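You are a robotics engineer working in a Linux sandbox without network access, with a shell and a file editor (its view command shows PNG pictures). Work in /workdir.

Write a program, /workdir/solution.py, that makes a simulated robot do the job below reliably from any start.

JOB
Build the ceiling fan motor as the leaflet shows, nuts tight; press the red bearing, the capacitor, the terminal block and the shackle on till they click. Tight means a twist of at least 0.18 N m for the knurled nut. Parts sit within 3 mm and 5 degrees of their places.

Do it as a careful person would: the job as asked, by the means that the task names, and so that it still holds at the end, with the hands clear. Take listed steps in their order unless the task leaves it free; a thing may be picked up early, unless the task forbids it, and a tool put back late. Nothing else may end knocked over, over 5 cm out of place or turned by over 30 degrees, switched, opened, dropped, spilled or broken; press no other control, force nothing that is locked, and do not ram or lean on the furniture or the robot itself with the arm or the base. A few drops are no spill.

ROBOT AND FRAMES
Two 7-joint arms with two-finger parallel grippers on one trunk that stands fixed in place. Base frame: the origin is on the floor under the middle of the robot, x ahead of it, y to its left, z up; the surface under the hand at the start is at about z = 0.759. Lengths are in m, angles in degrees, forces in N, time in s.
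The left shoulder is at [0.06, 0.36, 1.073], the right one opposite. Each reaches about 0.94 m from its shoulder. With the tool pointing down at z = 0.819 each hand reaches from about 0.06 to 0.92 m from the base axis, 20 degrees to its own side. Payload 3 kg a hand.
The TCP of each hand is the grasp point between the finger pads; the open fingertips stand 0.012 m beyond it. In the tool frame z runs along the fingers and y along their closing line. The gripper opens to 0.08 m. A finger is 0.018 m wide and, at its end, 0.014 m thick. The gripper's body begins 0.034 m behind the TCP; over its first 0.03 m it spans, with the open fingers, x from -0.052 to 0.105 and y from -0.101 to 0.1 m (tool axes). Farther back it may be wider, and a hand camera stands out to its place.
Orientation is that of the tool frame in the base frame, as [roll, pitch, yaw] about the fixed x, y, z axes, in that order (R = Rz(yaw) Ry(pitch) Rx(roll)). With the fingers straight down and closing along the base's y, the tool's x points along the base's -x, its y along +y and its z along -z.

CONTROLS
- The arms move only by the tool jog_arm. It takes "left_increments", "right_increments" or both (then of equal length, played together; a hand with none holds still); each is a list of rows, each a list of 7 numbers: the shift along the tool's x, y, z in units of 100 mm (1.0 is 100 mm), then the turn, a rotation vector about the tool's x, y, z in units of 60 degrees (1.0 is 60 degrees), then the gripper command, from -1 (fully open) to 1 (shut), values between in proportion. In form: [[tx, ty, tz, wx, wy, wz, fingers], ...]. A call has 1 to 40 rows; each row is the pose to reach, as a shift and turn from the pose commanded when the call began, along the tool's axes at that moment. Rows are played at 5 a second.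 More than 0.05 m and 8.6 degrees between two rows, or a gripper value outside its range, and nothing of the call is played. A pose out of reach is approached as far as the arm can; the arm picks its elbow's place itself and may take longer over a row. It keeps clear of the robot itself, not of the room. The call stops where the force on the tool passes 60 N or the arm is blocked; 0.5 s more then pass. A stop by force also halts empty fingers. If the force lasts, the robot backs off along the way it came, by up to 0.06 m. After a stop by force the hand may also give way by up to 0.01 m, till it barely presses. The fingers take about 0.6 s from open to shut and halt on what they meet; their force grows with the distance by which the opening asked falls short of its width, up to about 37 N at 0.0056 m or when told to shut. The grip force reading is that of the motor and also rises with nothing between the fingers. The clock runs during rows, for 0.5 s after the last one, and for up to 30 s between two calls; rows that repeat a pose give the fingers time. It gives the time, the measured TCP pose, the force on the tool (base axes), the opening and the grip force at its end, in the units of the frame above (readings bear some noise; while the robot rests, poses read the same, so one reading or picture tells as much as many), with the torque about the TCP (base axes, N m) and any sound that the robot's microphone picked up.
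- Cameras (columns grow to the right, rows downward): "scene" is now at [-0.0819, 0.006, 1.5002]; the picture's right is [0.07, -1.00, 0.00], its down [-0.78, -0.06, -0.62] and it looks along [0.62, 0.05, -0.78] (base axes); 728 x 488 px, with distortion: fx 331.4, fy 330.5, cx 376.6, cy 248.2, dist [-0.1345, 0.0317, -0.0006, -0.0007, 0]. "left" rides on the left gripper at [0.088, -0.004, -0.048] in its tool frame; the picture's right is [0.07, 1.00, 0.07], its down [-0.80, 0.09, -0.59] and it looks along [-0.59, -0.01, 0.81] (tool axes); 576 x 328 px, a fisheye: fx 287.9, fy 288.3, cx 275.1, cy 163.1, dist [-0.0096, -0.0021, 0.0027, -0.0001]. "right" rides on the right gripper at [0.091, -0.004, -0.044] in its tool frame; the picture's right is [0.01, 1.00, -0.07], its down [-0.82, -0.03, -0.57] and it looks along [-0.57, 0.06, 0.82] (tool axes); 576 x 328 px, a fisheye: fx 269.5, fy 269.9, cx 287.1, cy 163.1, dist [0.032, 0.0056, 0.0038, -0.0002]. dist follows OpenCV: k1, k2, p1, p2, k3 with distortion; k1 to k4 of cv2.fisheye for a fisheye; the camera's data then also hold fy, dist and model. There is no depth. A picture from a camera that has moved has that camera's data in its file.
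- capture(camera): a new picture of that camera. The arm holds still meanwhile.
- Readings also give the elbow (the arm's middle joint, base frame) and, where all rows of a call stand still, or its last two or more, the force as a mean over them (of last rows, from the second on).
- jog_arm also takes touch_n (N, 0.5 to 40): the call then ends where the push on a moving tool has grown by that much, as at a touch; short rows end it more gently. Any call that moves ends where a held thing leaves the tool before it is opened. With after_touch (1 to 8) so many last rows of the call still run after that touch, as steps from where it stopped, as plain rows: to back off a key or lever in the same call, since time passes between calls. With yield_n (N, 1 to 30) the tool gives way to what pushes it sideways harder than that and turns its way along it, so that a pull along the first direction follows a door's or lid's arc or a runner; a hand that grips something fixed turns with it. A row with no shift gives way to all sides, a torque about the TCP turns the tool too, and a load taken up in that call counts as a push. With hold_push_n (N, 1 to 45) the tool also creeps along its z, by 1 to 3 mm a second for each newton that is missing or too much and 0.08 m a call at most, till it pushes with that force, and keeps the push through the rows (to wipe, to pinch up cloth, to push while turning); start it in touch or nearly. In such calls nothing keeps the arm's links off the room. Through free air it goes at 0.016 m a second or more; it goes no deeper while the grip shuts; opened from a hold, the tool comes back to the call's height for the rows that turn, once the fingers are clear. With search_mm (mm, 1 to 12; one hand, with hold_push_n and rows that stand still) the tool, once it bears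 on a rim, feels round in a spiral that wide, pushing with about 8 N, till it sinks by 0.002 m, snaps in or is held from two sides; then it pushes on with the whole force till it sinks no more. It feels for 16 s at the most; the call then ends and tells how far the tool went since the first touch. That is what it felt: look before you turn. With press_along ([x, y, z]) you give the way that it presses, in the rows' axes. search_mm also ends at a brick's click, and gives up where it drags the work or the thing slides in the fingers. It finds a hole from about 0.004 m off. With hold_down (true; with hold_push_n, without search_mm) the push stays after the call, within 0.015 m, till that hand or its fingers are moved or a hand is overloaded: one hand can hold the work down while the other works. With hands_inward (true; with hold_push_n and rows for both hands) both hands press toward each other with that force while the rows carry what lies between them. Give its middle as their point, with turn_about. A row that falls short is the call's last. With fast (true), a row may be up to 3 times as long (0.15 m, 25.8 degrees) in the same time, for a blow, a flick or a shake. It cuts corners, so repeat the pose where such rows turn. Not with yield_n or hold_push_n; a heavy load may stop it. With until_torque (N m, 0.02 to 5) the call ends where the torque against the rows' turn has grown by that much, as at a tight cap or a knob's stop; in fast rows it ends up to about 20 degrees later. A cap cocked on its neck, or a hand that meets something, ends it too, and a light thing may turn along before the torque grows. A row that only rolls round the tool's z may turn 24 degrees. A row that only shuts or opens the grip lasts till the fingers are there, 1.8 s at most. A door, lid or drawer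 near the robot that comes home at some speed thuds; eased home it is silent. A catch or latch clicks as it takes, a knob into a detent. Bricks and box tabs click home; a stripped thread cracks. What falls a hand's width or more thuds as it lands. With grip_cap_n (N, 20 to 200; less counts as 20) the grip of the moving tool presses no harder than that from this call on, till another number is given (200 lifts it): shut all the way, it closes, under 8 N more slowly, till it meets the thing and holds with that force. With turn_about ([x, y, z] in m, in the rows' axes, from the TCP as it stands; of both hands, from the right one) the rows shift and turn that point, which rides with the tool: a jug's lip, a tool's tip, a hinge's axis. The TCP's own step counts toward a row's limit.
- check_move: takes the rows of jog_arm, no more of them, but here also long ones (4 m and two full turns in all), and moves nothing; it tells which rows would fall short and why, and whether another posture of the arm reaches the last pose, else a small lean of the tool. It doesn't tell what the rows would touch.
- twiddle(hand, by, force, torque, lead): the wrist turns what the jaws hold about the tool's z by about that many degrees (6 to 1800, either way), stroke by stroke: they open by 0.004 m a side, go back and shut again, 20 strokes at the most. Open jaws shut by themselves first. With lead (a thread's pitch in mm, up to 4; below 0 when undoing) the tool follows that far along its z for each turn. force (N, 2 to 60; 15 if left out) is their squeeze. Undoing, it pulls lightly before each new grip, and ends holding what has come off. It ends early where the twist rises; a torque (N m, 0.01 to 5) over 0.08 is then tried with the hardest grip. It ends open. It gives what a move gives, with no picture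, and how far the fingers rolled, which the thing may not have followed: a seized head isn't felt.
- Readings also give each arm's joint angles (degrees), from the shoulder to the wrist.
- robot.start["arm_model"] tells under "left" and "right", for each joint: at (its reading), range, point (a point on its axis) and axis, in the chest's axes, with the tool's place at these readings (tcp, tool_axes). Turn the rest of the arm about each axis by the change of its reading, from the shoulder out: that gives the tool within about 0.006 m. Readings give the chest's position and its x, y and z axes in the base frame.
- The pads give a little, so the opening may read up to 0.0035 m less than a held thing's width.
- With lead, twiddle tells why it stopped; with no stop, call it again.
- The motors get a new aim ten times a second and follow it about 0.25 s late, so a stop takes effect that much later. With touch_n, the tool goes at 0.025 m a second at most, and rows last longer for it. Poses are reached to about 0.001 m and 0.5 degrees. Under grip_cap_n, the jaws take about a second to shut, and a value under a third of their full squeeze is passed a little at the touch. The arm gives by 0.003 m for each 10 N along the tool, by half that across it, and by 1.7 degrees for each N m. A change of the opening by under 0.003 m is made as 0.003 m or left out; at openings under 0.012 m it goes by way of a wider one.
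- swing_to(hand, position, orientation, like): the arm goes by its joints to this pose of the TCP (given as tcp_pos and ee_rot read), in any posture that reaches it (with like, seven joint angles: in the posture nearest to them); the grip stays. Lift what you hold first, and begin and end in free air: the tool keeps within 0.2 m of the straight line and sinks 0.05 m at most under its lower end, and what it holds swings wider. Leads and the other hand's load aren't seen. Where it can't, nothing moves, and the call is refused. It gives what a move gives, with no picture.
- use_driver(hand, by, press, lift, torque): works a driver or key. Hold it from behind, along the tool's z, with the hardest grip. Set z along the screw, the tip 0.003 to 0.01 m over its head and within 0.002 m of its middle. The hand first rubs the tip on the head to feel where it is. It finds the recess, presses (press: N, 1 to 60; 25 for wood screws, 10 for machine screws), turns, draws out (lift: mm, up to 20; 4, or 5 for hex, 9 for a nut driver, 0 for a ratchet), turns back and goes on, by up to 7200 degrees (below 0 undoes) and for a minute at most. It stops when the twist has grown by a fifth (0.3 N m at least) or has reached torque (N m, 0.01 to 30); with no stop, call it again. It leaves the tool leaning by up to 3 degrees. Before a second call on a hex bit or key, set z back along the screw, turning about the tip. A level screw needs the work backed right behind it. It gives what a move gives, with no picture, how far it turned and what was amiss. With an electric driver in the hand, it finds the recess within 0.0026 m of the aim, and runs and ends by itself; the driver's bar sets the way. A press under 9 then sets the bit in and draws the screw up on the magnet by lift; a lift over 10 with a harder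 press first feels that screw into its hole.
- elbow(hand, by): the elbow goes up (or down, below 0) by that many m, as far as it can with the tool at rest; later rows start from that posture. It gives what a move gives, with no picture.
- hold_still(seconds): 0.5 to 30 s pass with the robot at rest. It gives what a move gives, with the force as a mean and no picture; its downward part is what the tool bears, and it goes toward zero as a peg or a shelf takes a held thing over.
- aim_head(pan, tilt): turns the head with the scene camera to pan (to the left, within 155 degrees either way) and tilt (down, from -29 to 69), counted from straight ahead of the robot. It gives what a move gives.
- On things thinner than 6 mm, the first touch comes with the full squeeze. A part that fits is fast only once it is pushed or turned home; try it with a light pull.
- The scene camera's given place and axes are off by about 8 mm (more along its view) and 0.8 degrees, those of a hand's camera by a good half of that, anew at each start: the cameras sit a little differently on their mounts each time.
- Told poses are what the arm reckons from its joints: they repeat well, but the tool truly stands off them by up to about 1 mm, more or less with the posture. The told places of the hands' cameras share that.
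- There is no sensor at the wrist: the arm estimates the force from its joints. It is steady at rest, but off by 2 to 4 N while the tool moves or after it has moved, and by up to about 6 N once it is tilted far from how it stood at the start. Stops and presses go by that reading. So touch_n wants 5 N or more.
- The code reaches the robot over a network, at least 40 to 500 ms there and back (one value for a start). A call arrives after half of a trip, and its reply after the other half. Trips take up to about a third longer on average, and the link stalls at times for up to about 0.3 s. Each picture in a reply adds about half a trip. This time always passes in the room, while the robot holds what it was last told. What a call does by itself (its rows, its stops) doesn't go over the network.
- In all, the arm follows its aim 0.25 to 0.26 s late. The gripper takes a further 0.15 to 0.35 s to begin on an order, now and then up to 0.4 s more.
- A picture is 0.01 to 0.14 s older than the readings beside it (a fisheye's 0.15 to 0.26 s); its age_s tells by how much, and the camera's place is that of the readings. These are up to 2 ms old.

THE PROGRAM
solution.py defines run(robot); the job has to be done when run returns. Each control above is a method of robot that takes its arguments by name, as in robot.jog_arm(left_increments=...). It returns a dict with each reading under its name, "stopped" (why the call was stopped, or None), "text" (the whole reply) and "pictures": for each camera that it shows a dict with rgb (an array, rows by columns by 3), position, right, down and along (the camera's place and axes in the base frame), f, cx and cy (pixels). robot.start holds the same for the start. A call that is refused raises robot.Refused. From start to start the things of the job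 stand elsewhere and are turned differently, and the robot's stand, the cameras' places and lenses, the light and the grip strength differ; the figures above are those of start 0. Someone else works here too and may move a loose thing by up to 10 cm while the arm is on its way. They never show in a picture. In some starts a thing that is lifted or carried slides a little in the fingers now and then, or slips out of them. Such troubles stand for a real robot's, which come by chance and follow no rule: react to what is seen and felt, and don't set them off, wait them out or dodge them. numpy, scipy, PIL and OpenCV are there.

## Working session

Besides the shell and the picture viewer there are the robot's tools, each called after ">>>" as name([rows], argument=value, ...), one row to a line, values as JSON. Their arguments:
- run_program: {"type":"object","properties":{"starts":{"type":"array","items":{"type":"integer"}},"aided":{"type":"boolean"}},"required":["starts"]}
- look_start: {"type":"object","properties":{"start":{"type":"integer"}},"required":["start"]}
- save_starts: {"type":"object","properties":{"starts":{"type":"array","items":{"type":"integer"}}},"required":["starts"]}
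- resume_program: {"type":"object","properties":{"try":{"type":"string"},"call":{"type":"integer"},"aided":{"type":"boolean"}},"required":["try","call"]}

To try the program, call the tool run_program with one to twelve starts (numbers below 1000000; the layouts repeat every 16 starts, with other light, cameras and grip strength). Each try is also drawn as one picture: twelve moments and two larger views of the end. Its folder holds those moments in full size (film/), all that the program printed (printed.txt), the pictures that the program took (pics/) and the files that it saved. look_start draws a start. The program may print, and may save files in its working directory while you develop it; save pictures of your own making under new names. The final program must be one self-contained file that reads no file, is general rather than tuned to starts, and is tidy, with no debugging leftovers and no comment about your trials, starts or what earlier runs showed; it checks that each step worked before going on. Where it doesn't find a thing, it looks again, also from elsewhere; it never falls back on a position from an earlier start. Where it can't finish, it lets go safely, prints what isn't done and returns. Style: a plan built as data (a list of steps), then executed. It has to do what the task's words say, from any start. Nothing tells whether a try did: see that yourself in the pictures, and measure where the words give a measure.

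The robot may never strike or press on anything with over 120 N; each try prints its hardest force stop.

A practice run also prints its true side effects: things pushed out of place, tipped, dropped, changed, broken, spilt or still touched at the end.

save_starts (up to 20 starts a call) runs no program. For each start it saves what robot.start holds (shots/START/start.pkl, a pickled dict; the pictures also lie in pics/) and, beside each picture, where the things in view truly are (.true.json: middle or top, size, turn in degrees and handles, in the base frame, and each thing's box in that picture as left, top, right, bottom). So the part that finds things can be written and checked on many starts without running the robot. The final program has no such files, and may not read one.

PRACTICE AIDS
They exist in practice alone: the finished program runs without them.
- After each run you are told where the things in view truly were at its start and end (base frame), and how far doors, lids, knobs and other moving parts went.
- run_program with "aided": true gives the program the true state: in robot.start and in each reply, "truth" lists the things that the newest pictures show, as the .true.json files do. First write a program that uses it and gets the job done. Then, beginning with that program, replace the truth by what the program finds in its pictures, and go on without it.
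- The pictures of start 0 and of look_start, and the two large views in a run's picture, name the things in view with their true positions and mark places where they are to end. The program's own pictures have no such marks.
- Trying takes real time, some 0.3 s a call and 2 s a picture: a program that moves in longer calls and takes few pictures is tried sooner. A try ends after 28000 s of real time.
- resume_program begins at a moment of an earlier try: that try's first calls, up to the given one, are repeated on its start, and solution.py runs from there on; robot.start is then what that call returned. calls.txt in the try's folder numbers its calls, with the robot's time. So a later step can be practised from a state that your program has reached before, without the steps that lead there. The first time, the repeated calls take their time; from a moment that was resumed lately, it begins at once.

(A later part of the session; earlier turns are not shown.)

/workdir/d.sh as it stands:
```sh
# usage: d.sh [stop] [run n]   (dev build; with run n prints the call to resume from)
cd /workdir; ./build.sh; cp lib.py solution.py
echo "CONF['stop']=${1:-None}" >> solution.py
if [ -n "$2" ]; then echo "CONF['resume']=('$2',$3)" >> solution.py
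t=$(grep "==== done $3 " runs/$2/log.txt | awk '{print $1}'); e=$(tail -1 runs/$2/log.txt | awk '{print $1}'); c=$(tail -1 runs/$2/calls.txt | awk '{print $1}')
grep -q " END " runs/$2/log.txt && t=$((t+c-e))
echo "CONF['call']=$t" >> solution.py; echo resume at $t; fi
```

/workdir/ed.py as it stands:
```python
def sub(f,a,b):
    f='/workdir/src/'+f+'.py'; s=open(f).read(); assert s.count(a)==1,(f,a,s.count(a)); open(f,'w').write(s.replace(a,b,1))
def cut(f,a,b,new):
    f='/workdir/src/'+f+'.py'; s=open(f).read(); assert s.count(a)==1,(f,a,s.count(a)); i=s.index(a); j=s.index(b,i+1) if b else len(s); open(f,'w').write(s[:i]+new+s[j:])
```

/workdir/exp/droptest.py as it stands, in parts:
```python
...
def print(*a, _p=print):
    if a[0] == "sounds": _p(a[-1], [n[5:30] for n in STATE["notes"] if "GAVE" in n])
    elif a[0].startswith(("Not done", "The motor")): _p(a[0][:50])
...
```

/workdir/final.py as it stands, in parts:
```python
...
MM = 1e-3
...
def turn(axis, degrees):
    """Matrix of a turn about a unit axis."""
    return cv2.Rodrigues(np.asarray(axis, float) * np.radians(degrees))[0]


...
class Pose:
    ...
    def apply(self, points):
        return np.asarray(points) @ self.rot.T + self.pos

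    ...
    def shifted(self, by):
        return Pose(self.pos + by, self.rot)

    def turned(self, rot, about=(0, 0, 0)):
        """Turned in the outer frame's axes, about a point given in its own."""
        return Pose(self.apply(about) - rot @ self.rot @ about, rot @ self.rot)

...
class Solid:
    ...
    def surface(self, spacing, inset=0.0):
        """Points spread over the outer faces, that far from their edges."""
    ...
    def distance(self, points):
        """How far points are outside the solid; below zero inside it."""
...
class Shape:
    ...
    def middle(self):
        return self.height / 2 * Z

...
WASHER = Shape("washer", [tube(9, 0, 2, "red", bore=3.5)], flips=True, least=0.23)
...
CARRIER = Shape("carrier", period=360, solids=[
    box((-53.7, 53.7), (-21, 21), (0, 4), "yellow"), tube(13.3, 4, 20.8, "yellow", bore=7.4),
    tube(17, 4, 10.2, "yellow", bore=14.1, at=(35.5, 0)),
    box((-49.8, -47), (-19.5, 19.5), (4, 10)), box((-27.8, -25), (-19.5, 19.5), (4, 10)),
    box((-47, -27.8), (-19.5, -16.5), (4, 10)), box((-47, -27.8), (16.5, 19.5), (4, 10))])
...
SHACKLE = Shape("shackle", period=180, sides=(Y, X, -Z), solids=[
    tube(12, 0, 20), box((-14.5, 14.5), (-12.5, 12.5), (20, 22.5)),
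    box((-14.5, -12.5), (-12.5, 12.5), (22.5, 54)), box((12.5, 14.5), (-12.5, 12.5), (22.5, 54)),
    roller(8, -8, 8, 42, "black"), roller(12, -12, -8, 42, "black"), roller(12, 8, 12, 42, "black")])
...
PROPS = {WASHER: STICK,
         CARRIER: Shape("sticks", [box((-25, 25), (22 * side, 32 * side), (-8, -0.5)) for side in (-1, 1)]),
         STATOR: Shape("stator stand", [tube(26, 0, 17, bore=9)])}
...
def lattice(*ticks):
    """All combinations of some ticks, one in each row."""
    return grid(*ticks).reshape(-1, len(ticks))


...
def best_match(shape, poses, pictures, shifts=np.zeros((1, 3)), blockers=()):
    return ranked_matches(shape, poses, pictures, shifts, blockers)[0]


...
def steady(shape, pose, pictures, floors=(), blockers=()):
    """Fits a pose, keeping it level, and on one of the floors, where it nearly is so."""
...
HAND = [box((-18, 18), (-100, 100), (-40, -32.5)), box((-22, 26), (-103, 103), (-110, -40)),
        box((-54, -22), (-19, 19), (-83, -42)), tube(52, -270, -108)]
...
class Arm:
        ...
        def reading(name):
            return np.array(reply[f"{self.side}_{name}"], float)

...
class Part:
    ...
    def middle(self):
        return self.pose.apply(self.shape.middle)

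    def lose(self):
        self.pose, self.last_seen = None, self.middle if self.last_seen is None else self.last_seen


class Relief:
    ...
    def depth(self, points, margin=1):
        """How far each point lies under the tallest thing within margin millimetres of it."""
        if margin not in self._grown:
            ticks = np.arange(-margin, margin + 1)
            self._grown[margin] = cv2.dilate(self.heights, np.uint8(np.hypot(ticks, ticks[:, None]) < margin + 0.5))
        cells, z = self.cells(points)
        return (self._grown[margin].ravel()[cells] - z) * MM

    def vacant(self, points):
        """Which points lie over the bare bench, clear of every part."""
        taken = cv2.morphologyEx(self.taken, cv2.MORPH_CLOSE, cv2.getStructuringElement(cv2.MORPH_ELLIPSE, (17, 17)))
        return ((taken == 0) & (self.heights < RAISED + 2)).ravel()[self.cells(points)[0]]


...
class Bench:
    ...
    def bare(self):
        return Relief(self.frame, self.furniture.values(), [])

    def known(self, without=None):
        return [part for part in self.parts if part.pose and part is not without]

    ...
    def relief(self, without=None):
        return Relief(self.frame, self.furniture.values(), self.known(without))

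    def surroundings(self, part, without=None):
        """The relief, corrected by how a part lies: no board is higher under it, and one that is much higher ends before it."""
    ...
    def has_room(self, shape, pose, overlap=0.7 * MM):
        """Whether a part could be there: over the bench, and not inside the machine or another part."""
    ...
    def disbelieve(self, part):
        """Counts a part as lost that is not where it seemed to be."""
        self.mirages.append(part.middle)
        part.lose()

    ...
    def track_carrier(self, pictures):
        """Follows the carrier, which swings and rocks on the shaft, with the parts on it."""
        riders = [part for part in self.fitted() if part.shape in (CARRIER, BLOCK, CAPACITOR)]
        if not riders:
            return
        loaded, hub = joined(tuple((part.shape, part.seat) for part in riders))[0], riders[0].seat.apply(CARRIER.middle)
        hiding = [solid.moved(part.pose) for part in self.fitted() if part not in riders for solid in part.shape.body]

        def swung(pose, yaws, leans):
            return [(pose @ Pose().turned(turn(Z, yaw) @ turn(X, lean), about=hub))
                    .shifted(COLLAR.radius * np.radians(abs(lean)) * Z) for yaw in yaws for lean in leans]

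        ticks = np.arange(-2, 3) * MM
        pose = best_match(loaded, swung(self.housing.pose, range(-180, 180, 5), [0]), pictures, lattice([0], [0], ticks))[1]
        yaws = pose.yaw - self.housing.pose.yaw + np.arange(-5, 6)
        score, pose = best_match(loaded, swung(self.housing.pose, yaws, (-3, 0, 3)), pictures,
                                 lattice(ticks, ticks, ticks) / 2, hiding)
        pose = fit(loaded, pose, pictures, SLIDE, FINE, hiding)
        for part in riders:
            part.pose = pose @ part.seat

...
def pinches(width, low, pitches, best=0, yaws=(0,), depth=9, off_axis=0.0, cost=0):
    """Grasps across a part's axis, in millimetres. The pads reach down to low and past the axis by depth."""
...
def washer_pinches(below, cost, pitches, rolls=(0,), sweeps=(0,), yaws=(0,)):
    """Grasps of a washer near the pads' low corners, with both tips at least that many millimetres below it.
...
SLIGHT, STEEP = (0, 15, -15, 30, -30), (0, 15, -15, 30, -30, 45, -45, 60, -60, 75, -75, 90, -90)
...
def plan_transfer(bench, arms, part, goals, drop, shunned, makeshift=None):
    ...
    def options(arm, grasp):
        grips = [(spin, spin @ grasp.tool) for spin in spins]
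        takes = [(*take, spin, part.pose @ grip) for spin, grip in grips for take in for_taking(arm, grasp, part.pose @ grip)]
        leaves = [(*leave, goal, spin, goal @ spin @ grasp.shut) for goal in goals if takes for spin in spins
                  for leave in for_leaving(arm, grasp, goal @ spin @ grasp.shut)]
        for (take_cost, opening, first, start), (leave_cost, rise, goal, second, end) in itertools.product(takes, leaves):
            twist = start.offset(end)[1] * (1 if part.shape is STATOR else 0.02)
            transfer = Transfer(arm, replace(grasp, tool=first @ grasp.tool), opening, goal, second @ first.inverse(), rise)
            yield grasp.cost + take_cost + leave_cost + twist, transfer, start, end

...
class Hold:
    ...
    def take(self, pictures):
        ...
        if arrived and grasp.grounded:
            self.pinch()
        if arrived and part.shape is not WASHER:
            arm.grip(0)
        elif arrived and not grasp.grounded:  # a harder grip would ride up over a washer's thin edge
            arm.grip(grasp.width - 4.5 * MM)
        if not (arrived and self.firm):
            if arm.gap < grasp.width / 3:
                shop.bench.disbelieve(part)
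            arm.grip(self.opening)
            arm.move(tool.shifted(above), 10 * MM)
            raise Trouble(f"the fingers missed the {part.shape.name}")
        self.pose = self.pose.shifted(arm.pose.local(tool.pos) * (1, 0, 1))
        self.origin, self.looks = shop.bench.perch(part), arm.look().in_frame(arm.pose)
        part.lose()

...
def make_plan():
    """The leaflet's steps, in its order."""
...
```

View /workdir/runs/056_start122/film.png

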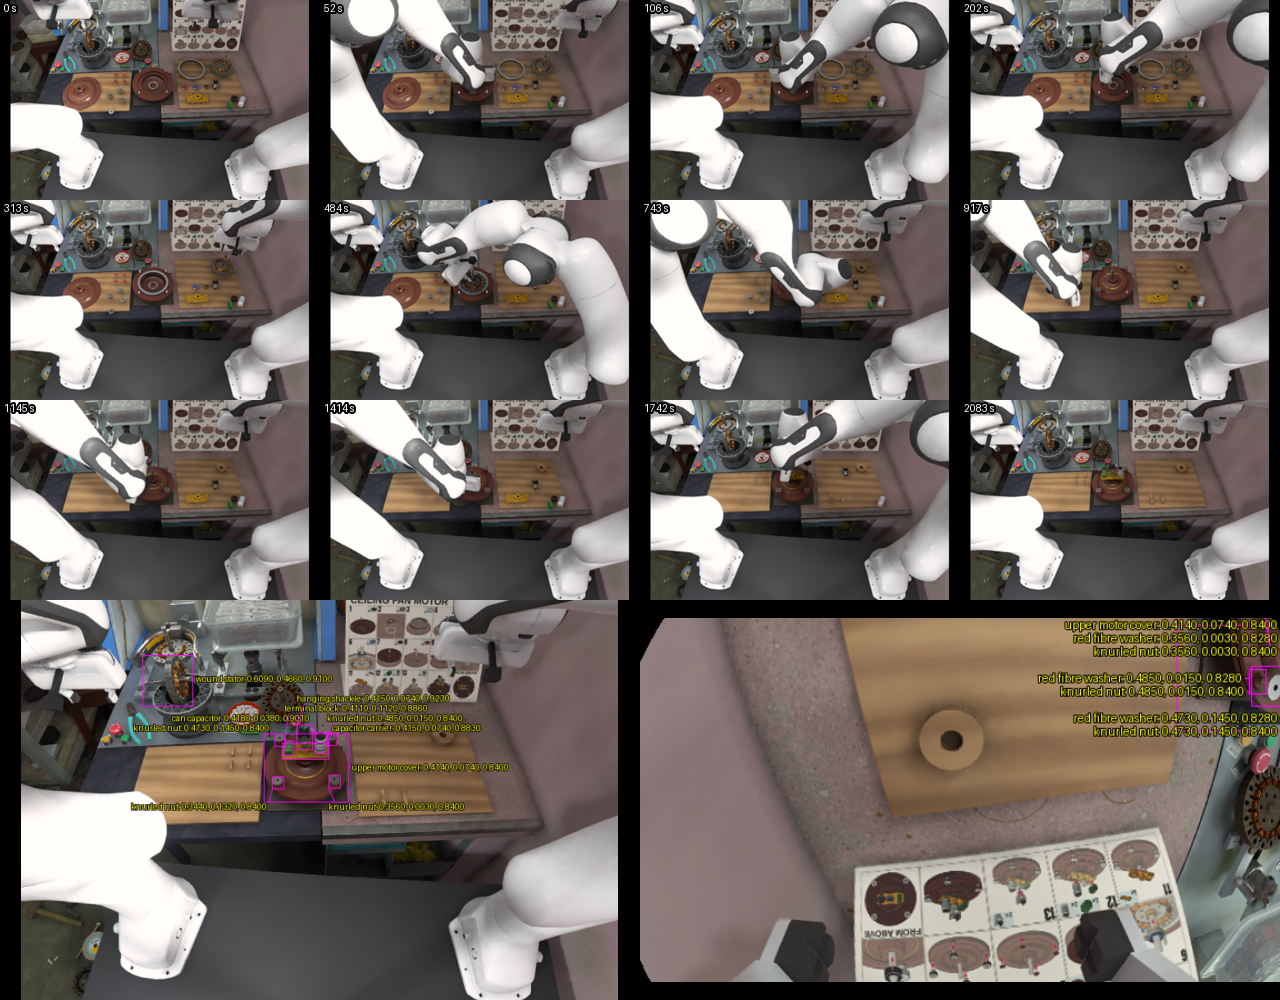

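```bash
cd /workdir && python pv.py 056_start122 3 194 195 196 199 205 208; sed -n 32,52p src/b_parts.py; sh lg.sh 056_start122 | grep -E "shackle" | cut -c1-130; grep -n "^HAND" -B2 -A14 src/*.py | cut -c1-170
```

```text
CARRIER = Shape("carrier", period=360, solids=[
    box((-53.7, 53.7), (-21, 21), (0, 4), "yellow"), tube(13.3, 4, 20.8, "yellow", bore=7.4),
    tube(17, 4, 10.2, "yellow", bore=14.1, at=(35.5, 0)),
    box((-49.8, -47), (-19.5, 19.5), (4, 10)), box((-27.8, -25), (-19.5, 19.5), (4, 10)),
    box((-47, -27.8), (-19.5, -16.5), (4, 10)), box((-47, -27.8), (16.5, 19.5), (4, 10))])
BLOCK = Shape("terminal block", period=180, sides=(X, Y, -Z), solids=[
    box((-8.8, 8.8), (-15.7, 15.7), (0, 17.7), "green"),
    *(disc(2.8, 17.7, "brass", at=(x, y), sharp=False) for x in (-4.5, 4.5) for y in (-10, 0, 10))])
CAPACITOR = Shape("capacitor", least=0.23, sides=(X, -Z), solids=[
    tube(13.5, 1.7, 48, "white"), *(tube(13.5, z, z + 3.2, "blue", paint=True) for z in (14.7, 36.9)),
    tube(12, 0, 1.7, "white", sharp=False), disc(11.6, 48, "black")])
SHACKLE = Shape("shackle", period=180, sides=(Y, X, -Z), solids=[
    tube(12, 0, 20), box((-14.5, 14.5), (-12.5, 12.5), (20, 22.5)),
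    box((-14.5, -12.5), (-12.5, 12.5), (22.5, 54)), box((12.5, 14.5), (-12.5, 12.5), (22.5, 54)),
    roller(8, -8, 8, 42, "black"), roller(12, -12, -8, 42, "black"), roller(12, 8, 12, 42, "black")])

HANDLE = Shape("screwdriver handle", [tube(7, 0, 52, "green")], least=0.18)
STICK = Shape("stick", [box((-15, 15), (-3.4, 3.4), (-8, -0.2))], period=180, least=0.09)

# What some parts lie on at first, below their origins and in the bench's axes.
PROPS = {WASHER: STICK,
 121 158 p33 found shackle (451.5 -247.4 789.9) tilt 90.00 [0.43, 0.33, 0.31, 0.24, 0.19, 0.21]
1141 1941 p216 examine shackle 0.04 (479.2 -233.8 811.0) tilt 152.16 yaw -4.72 change (27.7 13.6 21.1)
1141 1941 p216 found shackle (534.1 -201.2 789.9) tilt 90.00 [0.54, 0.1, 0.02, 0.03, 0.11, 0.08]
1147 1955 p218 examine shackle 0.54 (534.1 -202.1 789.9) tilt 90.00 yaw 93.97 change (0.0 -0.9 0.0)
1147 1955 p218 plan shackle right cost 23.06 pitch 75.00 open 46.00 yaws -176.03 -180.00 tilts 15.00 75.00 rise 0.00 base 11.25 sw
1170 1994 p222 examine shackle 0.58 (500.0 -202.6 804.4) tilt 0.00 yaw 89.52 change (0.0 0.1 0.4)
1170 1994 p222 plan shackle right cost 3.75 pitch 0.00 open 46.00 yaws -0.48 -354.33 tilts 0.00 0.00 rise 0.00 base 0.00 sweep 0.0
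1215 2060 p229 ==== done 22 press on the shackle q [[48, 7, 2, 119, 0, 54, -56], [-26, -21, 0, 149, 0, 52, -26]]
src/b_parts.py-46-    roller(8, -8, 8, 42, "black"), roller(12, -12, -8, 42, "black"), roller(12, 8, 12, 42, "black")])
src/b_parts.py-47-
src/b_parts.py:48:HANDLE = Shape("screwdriver handle", [tube(7, 0, 52, "green")], least=0.18)
src/b_parts.py-49-STICK = Shape("stick", [box((-15, 15), (-3.4, 3.4), (-8, -0.2))], period=180, least=0.09)
src/b_parts.py-50-
src/b_parts.py-51-# What some parts lie on at first, below their origins and in the bench's axes.
src/b_parts.py-52-PROPS = {WASHER: STICK,
src/b_parts.py-53-         CARRIER: Shape("sticks", [box((-25, 25), (22 * side, 32 * side), (-8, -0.5)) for side in (-1, 1)]),
src/b_parts.py-54-         STATOR: Shape("stator stand", [tube(26, 0, 17, bore=9)])}
src/b_parts.py-55-
src/b_parts.py-56-
src/b_parts.py-57-def finger_solids(gap):
src/b_parts.py-58-    """Both fingers at an opening, in the tool frame."""
src/b_parts.py-59-    inner = gap / 2 / MM
src/b_parts.py-60-    links = (((-9, 9), (0, 14), (-6, 12)), ((-10, 10), (7, 20), (-15, -6)), ((-11, 11), (9, 26), (-34, -15)))
src/b_parts.py-61-    return [box(xs, side * (inner + np.array(ys)), zs) for side in (-1, 1) for xs, ys, zs in links]
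src/b_parts.py-62-
--
src/e_arm.py-5-FINGERTIP = 12 * MM  # beyond the TCP
src/e_arm.py-6-HALF_PAD = 9 * MM
src/e_arm.py:7:HAND = [box((-18, 18), (-100, 100), (-40, -32.5)), box((-22, 26), (-103, 103), (-110, -40)),
src/e_arm.py-8-        box((-54, -22), (-19, 19), (-83, -42)), tube(52, -270, -108)]
src/e_arm.py-9-
src/e_arm.py-10-
src/e_arm.py-11-class Kinematics:
src/e_arm.py-12-    """Forward and inverse kinematics of one arm, with its elbow kept upright."""
src/e_arm.py-13-    FOLDED = 0.228  # the wrist stays this far from the plumb line of the shoulder
src/e_arm.py-14-
src/e_arm.py-15-    def __init__(self, model, chest):
src/e_arm.py-16-        self.rest = np.array(model["at"])
src/e_arm.py-17-        self.limits = np.array(model["range"])
src/e_arm.py-18-        self.points = chest.apply(model["point"])
src/e_arm.py-19-        self.axes = unit(np.array(model["axis"]) @ chest.rot.T)
src/e_arm.py-20-        self.tool = chest @ Pose(model["tcp"], Rotation.from_matrix(np.transpose(model["tool_axes"])).as_matrix())
src/e_arm.py-21-        self.shoulder = self.points[0]
```

View /workdir/v/a.png

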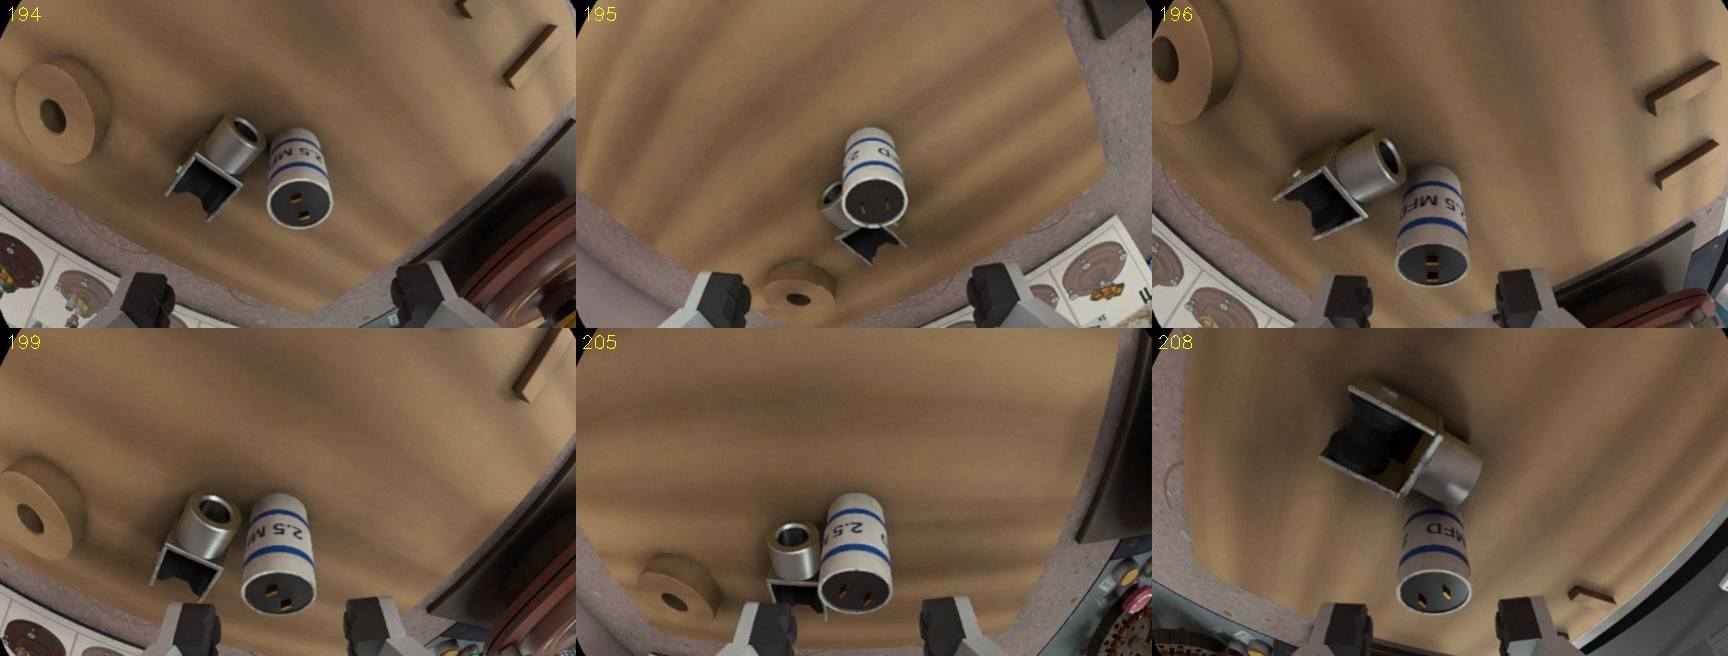

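```bash
cd /workdir && cat > e9.py <<'E'
from ed import *
sub('i_hold','''                shop.bench.disbelieve(part)
''','''                shop.bench.disbelieve(part)
            elif not arrived:  # seeking the part anew also shows what has come to lie beside it
                part.lose()
''')
E
PYTHONPATH=. python e9.py; ./d.sh None 056_start122 19; cat build.sh; wc final.py; awk 'length>120{n++} length>126{print FILENAME": "FNR": "length} END{print n" lines over 120"}' final.py; grep -nE "DEV|log\(|log_|CONF|FINDS|truth|pickle|open\(|print\(" final.py; sed -n 1,45p final.py; cat > chk.py <<'E'
import ast,re,sys
src=open('final.py').read(); t=ast.parse(src)
names=[]
for n in ast.walk(t):
    if isinstance(n,(ast.FunctionDef,ast.ClassDef)): names.append(n.name)
    elif isinstance(n,(ast.Import,ast.ImportFrom)): names+=[a.asname or a.name for a in n.names]
    elif isinstance(n,ast.Name) and isinstance(n.ctx,ast.Store): names.append(n.id)
    elif isinstance(n,ast.Attribute) and isinstance(n.ctx,ast.Store): names.append(n.attr)
print('unused:',[k for k in set(names) if len(re.findall(r'\b%s\b'%k,src))<2])
for f in ast.walk(t):
    if isinstance(f,ast.FunctionDef):
        st={n.id for n in ast.walk(f) if isinstance(n,ast.Name) and isinstance(n.ctx,ast.Store)}|{a.arg for a in f.args.args}
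        ld={n.id for n in ast.walk(f) if isinstance(n,ast.Name) and isinstance(n.ctx,ast.Load)}
        u=st-ld-{'_','self'}
        if u: print(f.name,u)
E
python chk.py
```

```text
resume at 1015
cd /workdir; cat src/a_head.py src/b_model.py src/b_parts.py src/c_picture.py src/d_*.py src/e_arm.py src/[f-m]_*.py > all.py; cat all.py src/dev.py > lib.py; grep -v '# DEV' all.py > final.py
  2428  15222 125041 final.py
final.py: 292: 129
final.py: 776: 127
final.py: 801: 129
final.py: 915: 129
final.py: 1148: 128
final.py: 1301: 129
final.py: 1448: 128
final.py: 1451: 132
39 lines over 120
517:        smooth = cv2.GaussianBlur(np.log(self.rgb.astype(np.float32) + 25), (0, 0), 0.7)
728:            score = np.exp(np.log(scores).mean(0)) * compact
2409:            print(f"{step.name}: {trouble}")
2420:            print(f"The {arm.side} hand could not be parked: {trouble}")
2428:    print("Not done: " + "; ".join(step.name for step in plan) if plan else "The motor is built.")
"""Builds the ceiling fan motor in the order of its leaflet.

Both hand cameras are calibrated on the spot. Every part is then found by fitting a
small solid model of it to the pictures, taken with a grasp that clears its neighbours,
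stood upright if need be, put in its place by sight and touch, and checked there.

Lengths are in metres and angles in degrees. The bench frame has its origin in the
middle of the lower housing's flange, x pointing away from the robot and z up.
"""
import copy
import itertools
from dataclasses import dataclass, field, replace
from functools import cached_property, lru_cache

import cv2
import numpy as np
from scipy.ndimage import grey_dilation, maximum_filter
from scipy.optimize import least_squares
from scipy.spatial import KDTree
from scipy.spatial.transform import Rotation

MM = 1e-3
X, Y, Z = np.eye(3)


class Trouble(Exception):
    """An action did not work; its step may be tried again."""


# ------------------------------------------------------------------------- geometry

def unit(v):
    return v / (np.linalg.norm(v, axis=-1, keepdims=True) + 1e-15)


def turn(axis, degrees):
    """Matrix of a turn about a unit axis."""
    return cv2.Rodrigues(np.asarray(axis, float) * np.radians(degrees))[0]


def turn_vector(rot):
    """Axis times angle of a rotation matrix."""
    return Rotation.from_matrix(rot).as_rotvec(degrees=True)


unused: ['__matmul__']
track_carrier {'score'}
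```

```bash
cd /workdir && for f in src/[a-m]_*.py; do awk -v f=${f#src/} 'length>120 && !/# DEV/{print f":"FNR":"$0}' $f; done
```

```text
b_model.py:116:    return points[np.unique((np.arange(most) * 0.618034 % 1 * len(points)).astype(int))] if len(points) > most else points
b_model.py:173:        spans = {up: self.period if abs(up[2]) == 1 else 180 if self.flips else 360 for up in map(tuple, (Z, *self.sides))}
b_model.py:174:        return [turn(Z, yaw) @ turn_onto(np.array(up), Z) for up, span in spans.items() for yaw in np.arange(0, span or 1, step)]
c_picture.py:121:        amount, x, y = cv2.split(cv2.GaussianBlur(np.dstack([np.linalg.norm(self.grain, axis=2), self.grain]), (0, 0), 9))
d_wide.py:77:    poses = [shape.lying(rot, np.array([*spot[:2], level])) for rot in shape.rests(min(15, np.degrees(5 * MM / shape.radius)))]
d_wide.py:88:    score, pose = best_match(shape, [steady(shape, pose, pictures, floors) for pose in poses], pictures, blockers=blockers)
d_wide.py:98:    finds = [(match(shape, pose, pictures, blockers=blockers)[0], pose), recognise(shape, spot, pictures, floors, blockers)]
d_wide.py:102:        poses = [steady(shape, pose, pictures) for _, pose in ranked_matches(shape, slants, pictures, lattice(*3 * [ticks]))[:4]]
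e_arm.py:89:        self.gap, self.squeeze, self.angles = float(reading("finger_gap")), float(reading("grip_force")), reading("joint angles")
f_bench.py:125:        """The relief, corrected by how a part lies: no board is higher under it, and one that is much higher ends before it."""
f_bench.py:154:        solids = [s.moved(part.pose) for part in self.known() if part.shape not in PROPS.values() for s in part.shape.body]
f_bench.py:155:        inside = np.any([solid.distance(skin) < -overlap for solid in solids], axis=0) | (self.bare.depth(skin) > 11 * MM)
f_bench.py:183:                if lost and score > shape.least and self.has_room(shape, pose) and relief.vacant(pose.apply(shape.middle)):
f_bench.py:240:            self.parts = [p for p in self.parts if p.shape is not prop or np.linalg.norm(p.pose.pos - pose.pos) > 15 * MM]
f_bench.py:245:        props = [p.pose.pos for p in self.known() if p.shape is PROPS.get(part.shape) and p.pose.near(part.pose, 9 * MM, 180)]
f_bench.py:249:        """Notes anew the stick under or beside a washer, which seldom lies on its middle; its board may have moved, too."""
f_bench.py:285:        places = [before.shifted(shift) for shift in lattice(wide, wide, [0])] + [before.turned(turn(Z, yaw)) for yaw in (-4, 4)]
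f_bench.py:293:        change = fit(motor, pose.turned(turn(Z, yaws[np.argmax(scores)])), pictures, SLIDE, FINE, hiding) @ before.inverse()
f_bench.py:317:        pose = best_match(loaded, swung(self.housing.pose, range(-180, 180, 5), [0]), pictures, lattice([0], [0], ticks))[1]
g_grasp.py:61:             + washer_pinches(0.8, 30, FINELY, (0, 4, -4, 7, -7, 9.5, -9.5), SWEEPS) + washer_pinches(-0.9, 40, SLIGHT[:3])),
g_grasp.py:64:    CARRIER: pinches(26.6, 7, SLIGHT, yaws=(0, 180), depth=7) + pinches(26.6, 12, SLIGHT, yaws=(90, 270), depth=5, cost=8),
g_grasp.py:76:    cleared, body, grasps = bench.surroundings(part, without=part), np.vstack([solid.surface(12 * MM) for solid in HAND]), []
g_grasp.py:94:        lacks = [cleared.depth(tool.apply(fingers)).max() + 0.5 * MM, cleared.depth(tool.apply(body), margin).max() + 2 * MM]
g_grasp.py:99:        ends = [between[side * between[:, 1] > width / 2 - (3 * MM if part.shape.period else 0.03 * width)] for side in (-1, 1)]
g_grasp.py:102:            cost = 0.5 * skew + (0.5 if part.shape is WASHER else 0.1) * abs(pitch) + 0.5 * abs(aside) + lack / MM + 15 * abs(share)
g_grasp.py:103:            grasp = Grasp(part.pose.inverse() @ tool, width, cost, lacks[0] == lack > 4 * MM, sweep, max(4 * MM, width / 4))
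g_grasp.py:133:    if angles is None or (arm.side == "right" and angles[4] > 65):  # rather than twist more, it would swing its elbow out
g_grasp.py:146:    crowded, cleared, emptied = bench.surroundings(part), bench.surroundings(part, without=part), bench.relief(without=part)
g_grasp.py:184:        takes = [(*take, spin, part.pose @ grip) for spin, grip in grips for take in for_taking(arm, grasp, part.pose @ grip)]
g_grasp.py:187:        for (take_cost, opening, first, start), (leave_cost, rise, goal, second, end) in itertools.product(takes, leaves):
g_grasp.py:189:            transfer = Transfer(arm, replace(grasp, tool=first @ grasp.tool), opening, goal, second @ first.inverse(), rise)
g_grasp.py:211:    """A transfer to a free spot that brings a part a quarter turn nearer to upright, or else into a handier lie; or None.
g_grasp.py:230:        goals = [part.shape.lying(turn(Z, yaw) @ rot, spot) for rot in rots or [lie.rot] for yaw in (0, 45, -45, 90, -90)]
h_shop.py:64:            path[k] = pose.shifted(max(0.0, wanted - self.bench.wall_gap(pose.apply(points))) * self.bench.frame.rot[:, 1])
h_shop.py:68:        heights = grey_dilation(heights, structure=-10 * MM * np.maximum(np.abs(np.arange(-25, 26)) - 1, 0), mode="nearest")
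i_hold.py:25:        score = match(part.shape, fit(part.shape, pose, [picture], SLIDE, FINE, blockers), [picture], blockers=blockers)[0]
j_steps.py:181:        slants = [level.turned(turn(axis, min(11, np.degrees(4 * MM / shape.radius))), shape.middle) for axis in spokes(8)]
j_steps.py:200:        for arm, yaw, tilt in itertools.product(shop.arms, range(90, 450, 180 if self.shape is SHACKLE else 15), (0, 50)):
m_plan.py:12:        Fit("press in the red bearing", RED_BEARING, seat_at(-23.7), HOUSING, 4.5, 3, press_gap=0, clicks=True, seen=0.37),
```

>>> resume_program(try="056_start122", call=1015)

```text
start 122: the program ran to its end; ended at 2063 s after 187 calls; force stops 0; side effects: none; picture: runs/057_start122/film.png
truly, at the start (base frame, m): rotor ring middle [0.551, -0.125, 0.785], turned -84.0 degrees; rewound stator middle [0.572, -0.295, 0.837], turned -84.0 degrees; brass spacer middle [0.438, -0.2, 0.783], turned -84.0 degrees; blue sealed bearing middle [0.433, -0.145, 0.782], turned -84.0 degrees; upper motor cover middle [0.36, 0.443, 0.797], turned 87.0 degrees; red fibre washer middle [0.484, 0.284, 0.787], turned 173.0 degrees; red fibre washer middle [0.482, 0.236, 0.787], turned 4.0 degrees; red fibre washer middle [0.437, 0.275, 0.787], turned 165.0 degrees; red fibre washer middle [0.439, 0.226, 0.787], turned -179.0 degrees; black nylon collar middle [0.375, -0.339, 0.784], turned 12.0 degrees; capacitor carrier middle [0.359, -0.148, 0.796], turned -84.0 degrees; red sealed bearing middle [0.426, -0.086, 0.782], turned -84.0 degrees; knurled nut middle [0.339, 0.279, 0.789], turned -12.0 degrees; knurled nut middle [0.374, 0.233, 0.789], turned -30.0 degrees; knurled nut middle [0.256, 0.257, 0.78], turned 47.0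 degrees; knurled nut middle [0.317, 0.211, 0.789], turned 117.0 degrees
truly, at the end (base frame, m): upper motor cover middle [0.414, 0.074, 0.84], turned 95.0 degrees; red fibre washer middle [0.343, 0.133, 0.828], turned 131.0 degrees; red fibre washer middle [0.473, 0.145, 0.828], turned 12.0 degrees; red fibre washer middle [0.485, 0.015, 0.828], turned 115.0 degrees; red fibre washer middle [0.356, 0.003, 0.828], turned 18.0 degrees; capacitor carrier middle [0.415, 0.074, 0.883], turned -85.0 degrees; knurled nut middle [0.356, 0.003, 0.84], turned -31.0 degrees; knurled nut middle [0.473, 0.145, 0.84], turned -116.0 degrees; knurled nut middle [0.485, 0.015, 0.84], turned -7.0 degrees; knurled nut middle [0.344, 0.132, 0.84], turned 39.0 degrees; can capacitor middle [0.418, 0.038, 0.901], turned 71.0 degrees; terminal block middle [0.411, 0.112, 0.886], turned -83.0 degrees; hanging shackle middle [0.415, 0.074, 0.923], turned 95.0 degrees; wound stator middle [0.609, 0.466, 0.91], turned 137.0 degrees; motor parts board middle [0.485, -0.215, 0.782], turned -84.0 degrees; left start button middle [0.516, 0.619, 0.779], slid to -0.0 (shut 0.0, open 0.004)
truly, parts that move: left start button slides from 0 (shut) to 4 (open) mm: -0 at the start, -0 to -0 on the way, -0 at the end
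press on the capacitor: the fingers missed the capacitor
The motor is built.
sounds 1094:snap 1179:snap | notes ['1064:missing shackle [np.float64(0.0004361811'] | maxF 37 pics 36 cpu 51
```

```bash
cd /workdir && ./build.sh && cp final.py before.py && cat > e10.py <<'E'
from ed import *
def br(f,a,b,indent=None):
    """break between a and b, aligned with the innermost open bracket"""
    p='/workdir/src/'+f+'.py'; L=open(p).read().split('\n')
    ks=[k for k,l in enumerate(L) if a+' '+b in l and len(l)>120 and '# DEV' not in l]; assert len(ks)==1,(f,a,b,ks)
    l=L[ks[0]]; i=l.index(a+' '+b)+len(a); st=[]
    for j,c in enumerate(l[:i]):
        if c in '([{': st.append(j)
        elif c in ')]}': st.pop()
    L[ks[0]]=l[:i]+'\n'+' '*(indent or st[-1]+1)+l[i+1:]; open(p,'w').write('\n'.join(L))
sub('b_model','''    return points[np.unique((np.arange(most) * 0.618034 % 1 * len(points)).astype(int))] if len(points) > most else points''',
'''    return (points[np.unique((np.arange(most) * 0.618034 % 1 * len(points)).astype(int))]
            if len(points) > most else points)''')
br('b_model','else 360','for up'); br('b_model','np.array(up), Z)','for up')
br('c_picture','self.grain]),','(0, 0)')
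br('d_wide','level]))','for rot'); br('d_wide','for pose in poses],','pictures'); br('d_wide','[0], pose),','recognise'); br('d_wide','steady(shape, pose, pictures)','for _')
sub('e_arm','''        self.gap, self.squeeze, self.angles = float(reading("finger_gap")), float(reading("grip_force")), reading("joint angles")''',
'''        self.gap, self.squeeze = float(reading("finger_gap")), float(reading("grip_force"))
        self.angles = reading("joint angles")''')
sub('f_bench','''The relief, corrected by how a part lies: no board is higher under it, and one that is much higher ends before it.''',
'''The relief, corrected by how a part lies: no board is higher under it, and a much higher one ends first.''')
br('f_bench','PROPS.values()','for s')
sub('f_bench','''inside = np.any([solid.distance(skin) < -overlap for solid in solids], axis=0) | (self.bare.depth(skin) > 11 * MM)''',
'''inside = (np.any([solid.distance(skin) < -overlap for solid in solids], axis=0)
                  | (self.bare.depth(skin) > 11 * MM))''')
sub('f_bench','''if lost and score > shape.least and self.has_room(shape, pose) and relief.vacant(pose.apply(shape.middle)):''',
'''if (lost and score > shape.least and self.has_room(shape, pose)
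                        and relief.vacant(pose.apply(shape.middle))):''')
br('f_bench','for p in self.parts','if p.shape is not prop'); br('f_bench','for p in self.known()','if p.shape is PROPS')
sub('f_bench','which seldom lies on its middle; its board may have moved, too.','which seldom lies on its middle.')
sub('f_bench','''places = [before.shifted(shift) for shift in lattice(wide, wide, [0])] + [before.turned(turn(Z, yaw)) for yaw in (-4, 4)]''',
'''places = ([before.shifted(shift) for shift in lattice(wide, wide, [0])]
                  + [before.turned(turn(Z, yaw)) for yaw in (-4, 4)])''')
br('f_bench','np.argmax(scores)])),','pictures'); br('f_bench','[0]), pictures,','lattice')
br('g_grasp','SWEEPS)','+ washer_pinches(-0.9',13)
sub('g_grasp','''    CARRIER: pinches(26.6, 7, SLIGHT, yaws=(0, 180), depth=7) + pinches(26.6, 12, SLIGHT, yaws=(90, 270), depth=5, cost=8),''',
'''    CARRIER: (pinches(26.6, 7, SLIGHT, yaws=(0, 180), depth=7)
              + pinches(26.6, 12, SLIGHT, yaws=(90, 270), depth=5, cost=8)),''')
sub('g_grasp','''    cleared, body, grasps = bench.surroundings(part, without=part), np.vstack([solid.surface(12 * MM) for solid in HAND]), []''',
'''    cleared, grasps = bench.surroundings(part, without=part), []
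    body = np.vstack([solid.surface(12 * MM) for solid in HAND])''')
br('g_grasp','+ 0.5 * MM,','cleared'); br('g_grasp','0.03 * width)]','for side')
sub('g_grasp','''cost = 0.5 * skew + (0.5 if part.shape is WASHER else 0.1) * abs(pitch) + 0.5 * abs(aside) + lack / MM + 15 * abs(share)''',
'''cost = (0.5 * skew + (0.5 if part.shape is WASHER else 0.1) * abs(pitch) + 0.5 * abs(aside)
                    + lack / MM + 15 * abs(share))''')
br('g_grasp','4 * MM, sweep,','max(')
sub('g_grasp','''    if angles is None or (arm.side == "right" and angles[4] > 65):  # rather than twist more, it would swing its elbow out''',
'''    if angles is None or (arm.side == "right" and angles[4] > 65):  # beyond that twist it would swing its elbow out''')
sub('g_grasp','''    crowded, cleared, emptied = bench.surroundings(part), bench.surroundings(part, without=part), bench.relief(without=part)''',
'''    crowded, cleared = bench.surroundings(part), bench.surroundings(part, without=part)
    emptied = bench.relief(without=part)''')
br('g_grasp','for spin, grip in grips','for take')
sub('g_grasp','''        for (take_cost, opening, first, start), (leave_cost, rise, goal, second, end) in itertools.product(takes, leaves):''',
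'''        for (taking, opening, first, start), (leaving, rise, goal, second, end) in itertools.product(takes, leaves):''')
sub('g_grasp','take_cost + leave_cost','taking + leaving')
br('g_grasp','opening, goal,','second @')
sub('g_grasp','that brings a part a quarter turn nearer to upright, or else into a handier lie; or None.','that brings a part a quarter turn nearer to upright or into a handier lie; or None.')
br('g_grasp','@ rot, spot)','for rot')
br('h_shop','pose.apply(points)))','* self.bench'); br('h_shop','- 1, 0),','mode=')
br('i_hold','FINE, blockers),','[picture], blockers=')
br('j_steps','shape.middle)','for axis')
sub('j_steps','''        for arm, yaw, tilt in itertools.product(shop.arms, range(90, 450, 180 if self.shape is SHACKLE else 15), (0, 50)):''',
'''        yaws = range(90, 450, 180 if self.shape is SHACKLE else 15)
        for arm, yaw, tilt in itertools.product(shop.arms, yaws, (0, 50)):''')
br('m_plan','clicks=True,','seen=0.37')
sub('f_bench','''        score, pose = best_match(loaded, swung(self.housing.pose, yaws, (-3, 0, 3)), pictures,
                                 lattice(ticks, ticks, ticks) / 2, hiding)
''','''        pose = best_match(loaded, swung(self.housing.pose, yaws, (-3, 0, 3)), pictures,
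                          lattice(ticks, ticks, ticks) / 2, hiding)[1]
        score = 0.0  # DEV
''')
E
PYTHONPATH=. python e10.py && ./build.sh && awk 'length>120{print FNR": "length": "$0}' final.py; python chk.py; python - <<'E'
import ast,difflib
a,b=(ast.unparse(ast.parse(open(f).read())).split('\n') for f in ('before.py','final.py'))
print('\n'.join(l[:150] for l in difflib.unified_diff(a,b,lineterm='',n=0) if l[0] in '+-'))
E
python -c "import final; print(len(final.make_plan()))"; grep -n "#" final.py | grep -v -e "-----" | sed 's/.*# /# /' ; cp final.py solution.py; rm -rf src_058; cp -r src src_058; cp final.py final_058.py
```

```text
unused: ['__matmul__']
--- 
+++ 
-        self.gap, self.squeeze, self.angles = (float(reading('finger_gap')), float(reading('grip_force')), reading('joint angles'))
+        self.gap, self.squeeze = (float(reading('finger_gap')), float(reading('grip_force')))
+        self.angles = reading('joint angles')
-        """The relief, corrected by how a part lies: no board is higher under it, and one that is much higher ends before it."""
+        """The relief, corrected by how a part lies: no board is higher under it, and a much higher one ends first."""
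-        """Notes anew the stick under or beside a washer, which seldom lies on its middle; its board may have moved, too."""
+        """Notes anew the stick under or beside a washer, which seldom lies on its middle."""
-        score, pose = best_match(loaded, swung(self.housing.pose, yaws, (-3, 0, 3)), pictures, lattice(ticks, ticks, ticks) / 2, hiding)
+        pose = best_match(loaded, swung(self.housing.pose, yaws, (-3, 0, 3)), pictures, lattice(ticks, ticks, ticks) / 2, hiding)[1]
-    cleared, body, grasps = (bench.surroundings(part, without=part), np.vstack([solid.surface(12 * MM) for solid in HAND]), [])
+    cleared, grasps = (bench.surroundings(part, without=part), [])
+    body = np.vstack([solid.surface(12 * MM) for solid in HAND])
-    crowded, cleared, emptied = (bench.surroundings(part), bench.surroundings(part, without=part), bench.relief(without=part))
+    crowded, cleared = (bench.surroundings(part), bench.surroundings(part, without=part))
+    emptied = bench.relief(without=part)
-        for (take_cost, opening, first, start), (leave_cost, rise, goal, second, end) in itertools.product(takes, leaves):
+        for (taking, opening, first, start), (leaving, rise, goal, second, end) in itertools.product(takes, leaves):
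-            yield (grasp.cost + take_cost + leave_cost + twist, transfer, start, end)
+            yield (grasp.cost + taking + leaving + twist, transfer, start, end)
-    """A transfer to a free spot that brings a part a quarter turn nearer to upright, or else into a handier lie; or None.
+    """A transfer to a free spot that brings a part a quarter turn nearer to upright or into a handier lie; or None.
-        for arm, yaw, tilt in itertools.product(shop.arms, range(90, 450, 180 if self.shape is SHACKLE else 15), (0, 50)):
+        yaws = range(90, 450, 180 if self.shape is SHACKLE else 15)
+        for arm, yaw, tilt in itertools.product(shop.arms, yaws, (0, 50)):
23
# where fingertips meet the rim of the housing's hub
# What some parts lie on at first, below their origins and in the bench's axes.
# Hue and its half-width, then the rise and fall of saturation and of relative brightness.
# of 3 shifts and 3 turns
# how far edges are sought in each round, in pixels
# in close pictures, any part may match other things this well
# glare or shade may wipe out one of its colours
# glare on them may put the spot far off their middles
# only their studs and holes show how they are turned
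# it may lean steeply against its stick
# fingers down, the camera on the robot's side
# beyond the TCP
# the wrist stays this far from the plumb line of the shoulder
# the two arms mirror each other
# The bench and what belongs on it: x range, y range and top, in millimetres of the bench frame.
# The parts to be fitted, the easiest to tell apart first.
# the height seen and the height expected are about equally sure
# Clearance round the hand in millimetres, the room beside each pad, and the cost of working that close.
# leaning pads reach so thin a thing only with their low corners
# beyond that twist it would swing its elbow out
# Views of the housing for calibrating a camera: yaw toward the other arm, tilt and distance.
# Points of the bench frame to look at for a view of the whole bench, and to wait at.
# straight ahead, until the housing has been seen
# newtons
# a hole finds its pin from this far off
# a harder grip would ride up over a washer's thin edge
# seeking the part anew also shows what has come to lie beside it
# newtons
# the carrier tips this far when one of its ends is pressed
# the carrier is set straight later
# it stands too loosely to be let go before it clicks
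```

```bash
cd /workdir && python - <<'E'
import symtable,builtins,final
src=open('solution.py').read()
def walk(t):
    for s in t.get_symbols():
        if s.is_global() and s.is_referenced() and not hasattr(final,s.get_name()) and not hasattr(builtins,s.get_name()): print('undefined',t.get_name(),s.get_name())
    for c in t.get_children(): walk(c)
walk(symtable.symtable(src,'s','exec')); print('checked')
E
grep "# DEV" all.py | grep -vE "^ *(if .*: )?log(_[a-z]*)?\(" | cut -c1-110; cmp final.py solution.py
```

```text
undefined top x
undefined top y
undefined top side
checked
        if not steps: still = scores[~shifts.any(1)][0]  # DEV
        self.reply = reply  # DEV
            FINDS[shape.name] = finds  # DEV
        FINDS["rummage"] = groups, poses  # DEV
            before = part.pose  # DEV
        score = 0.0  # DEV
                note = ("plan", part.shape.name, arm.side, "cost", cost, "pitch", 180 - grasp.tool.tilt, "open
    tries = CONF.get("tries", tries)  # DEV
    shop, plan = restore(shop, plan)  # DEV
        checkpoint(shop, plan)  # DEV
    summary(shop)  # DEV
```

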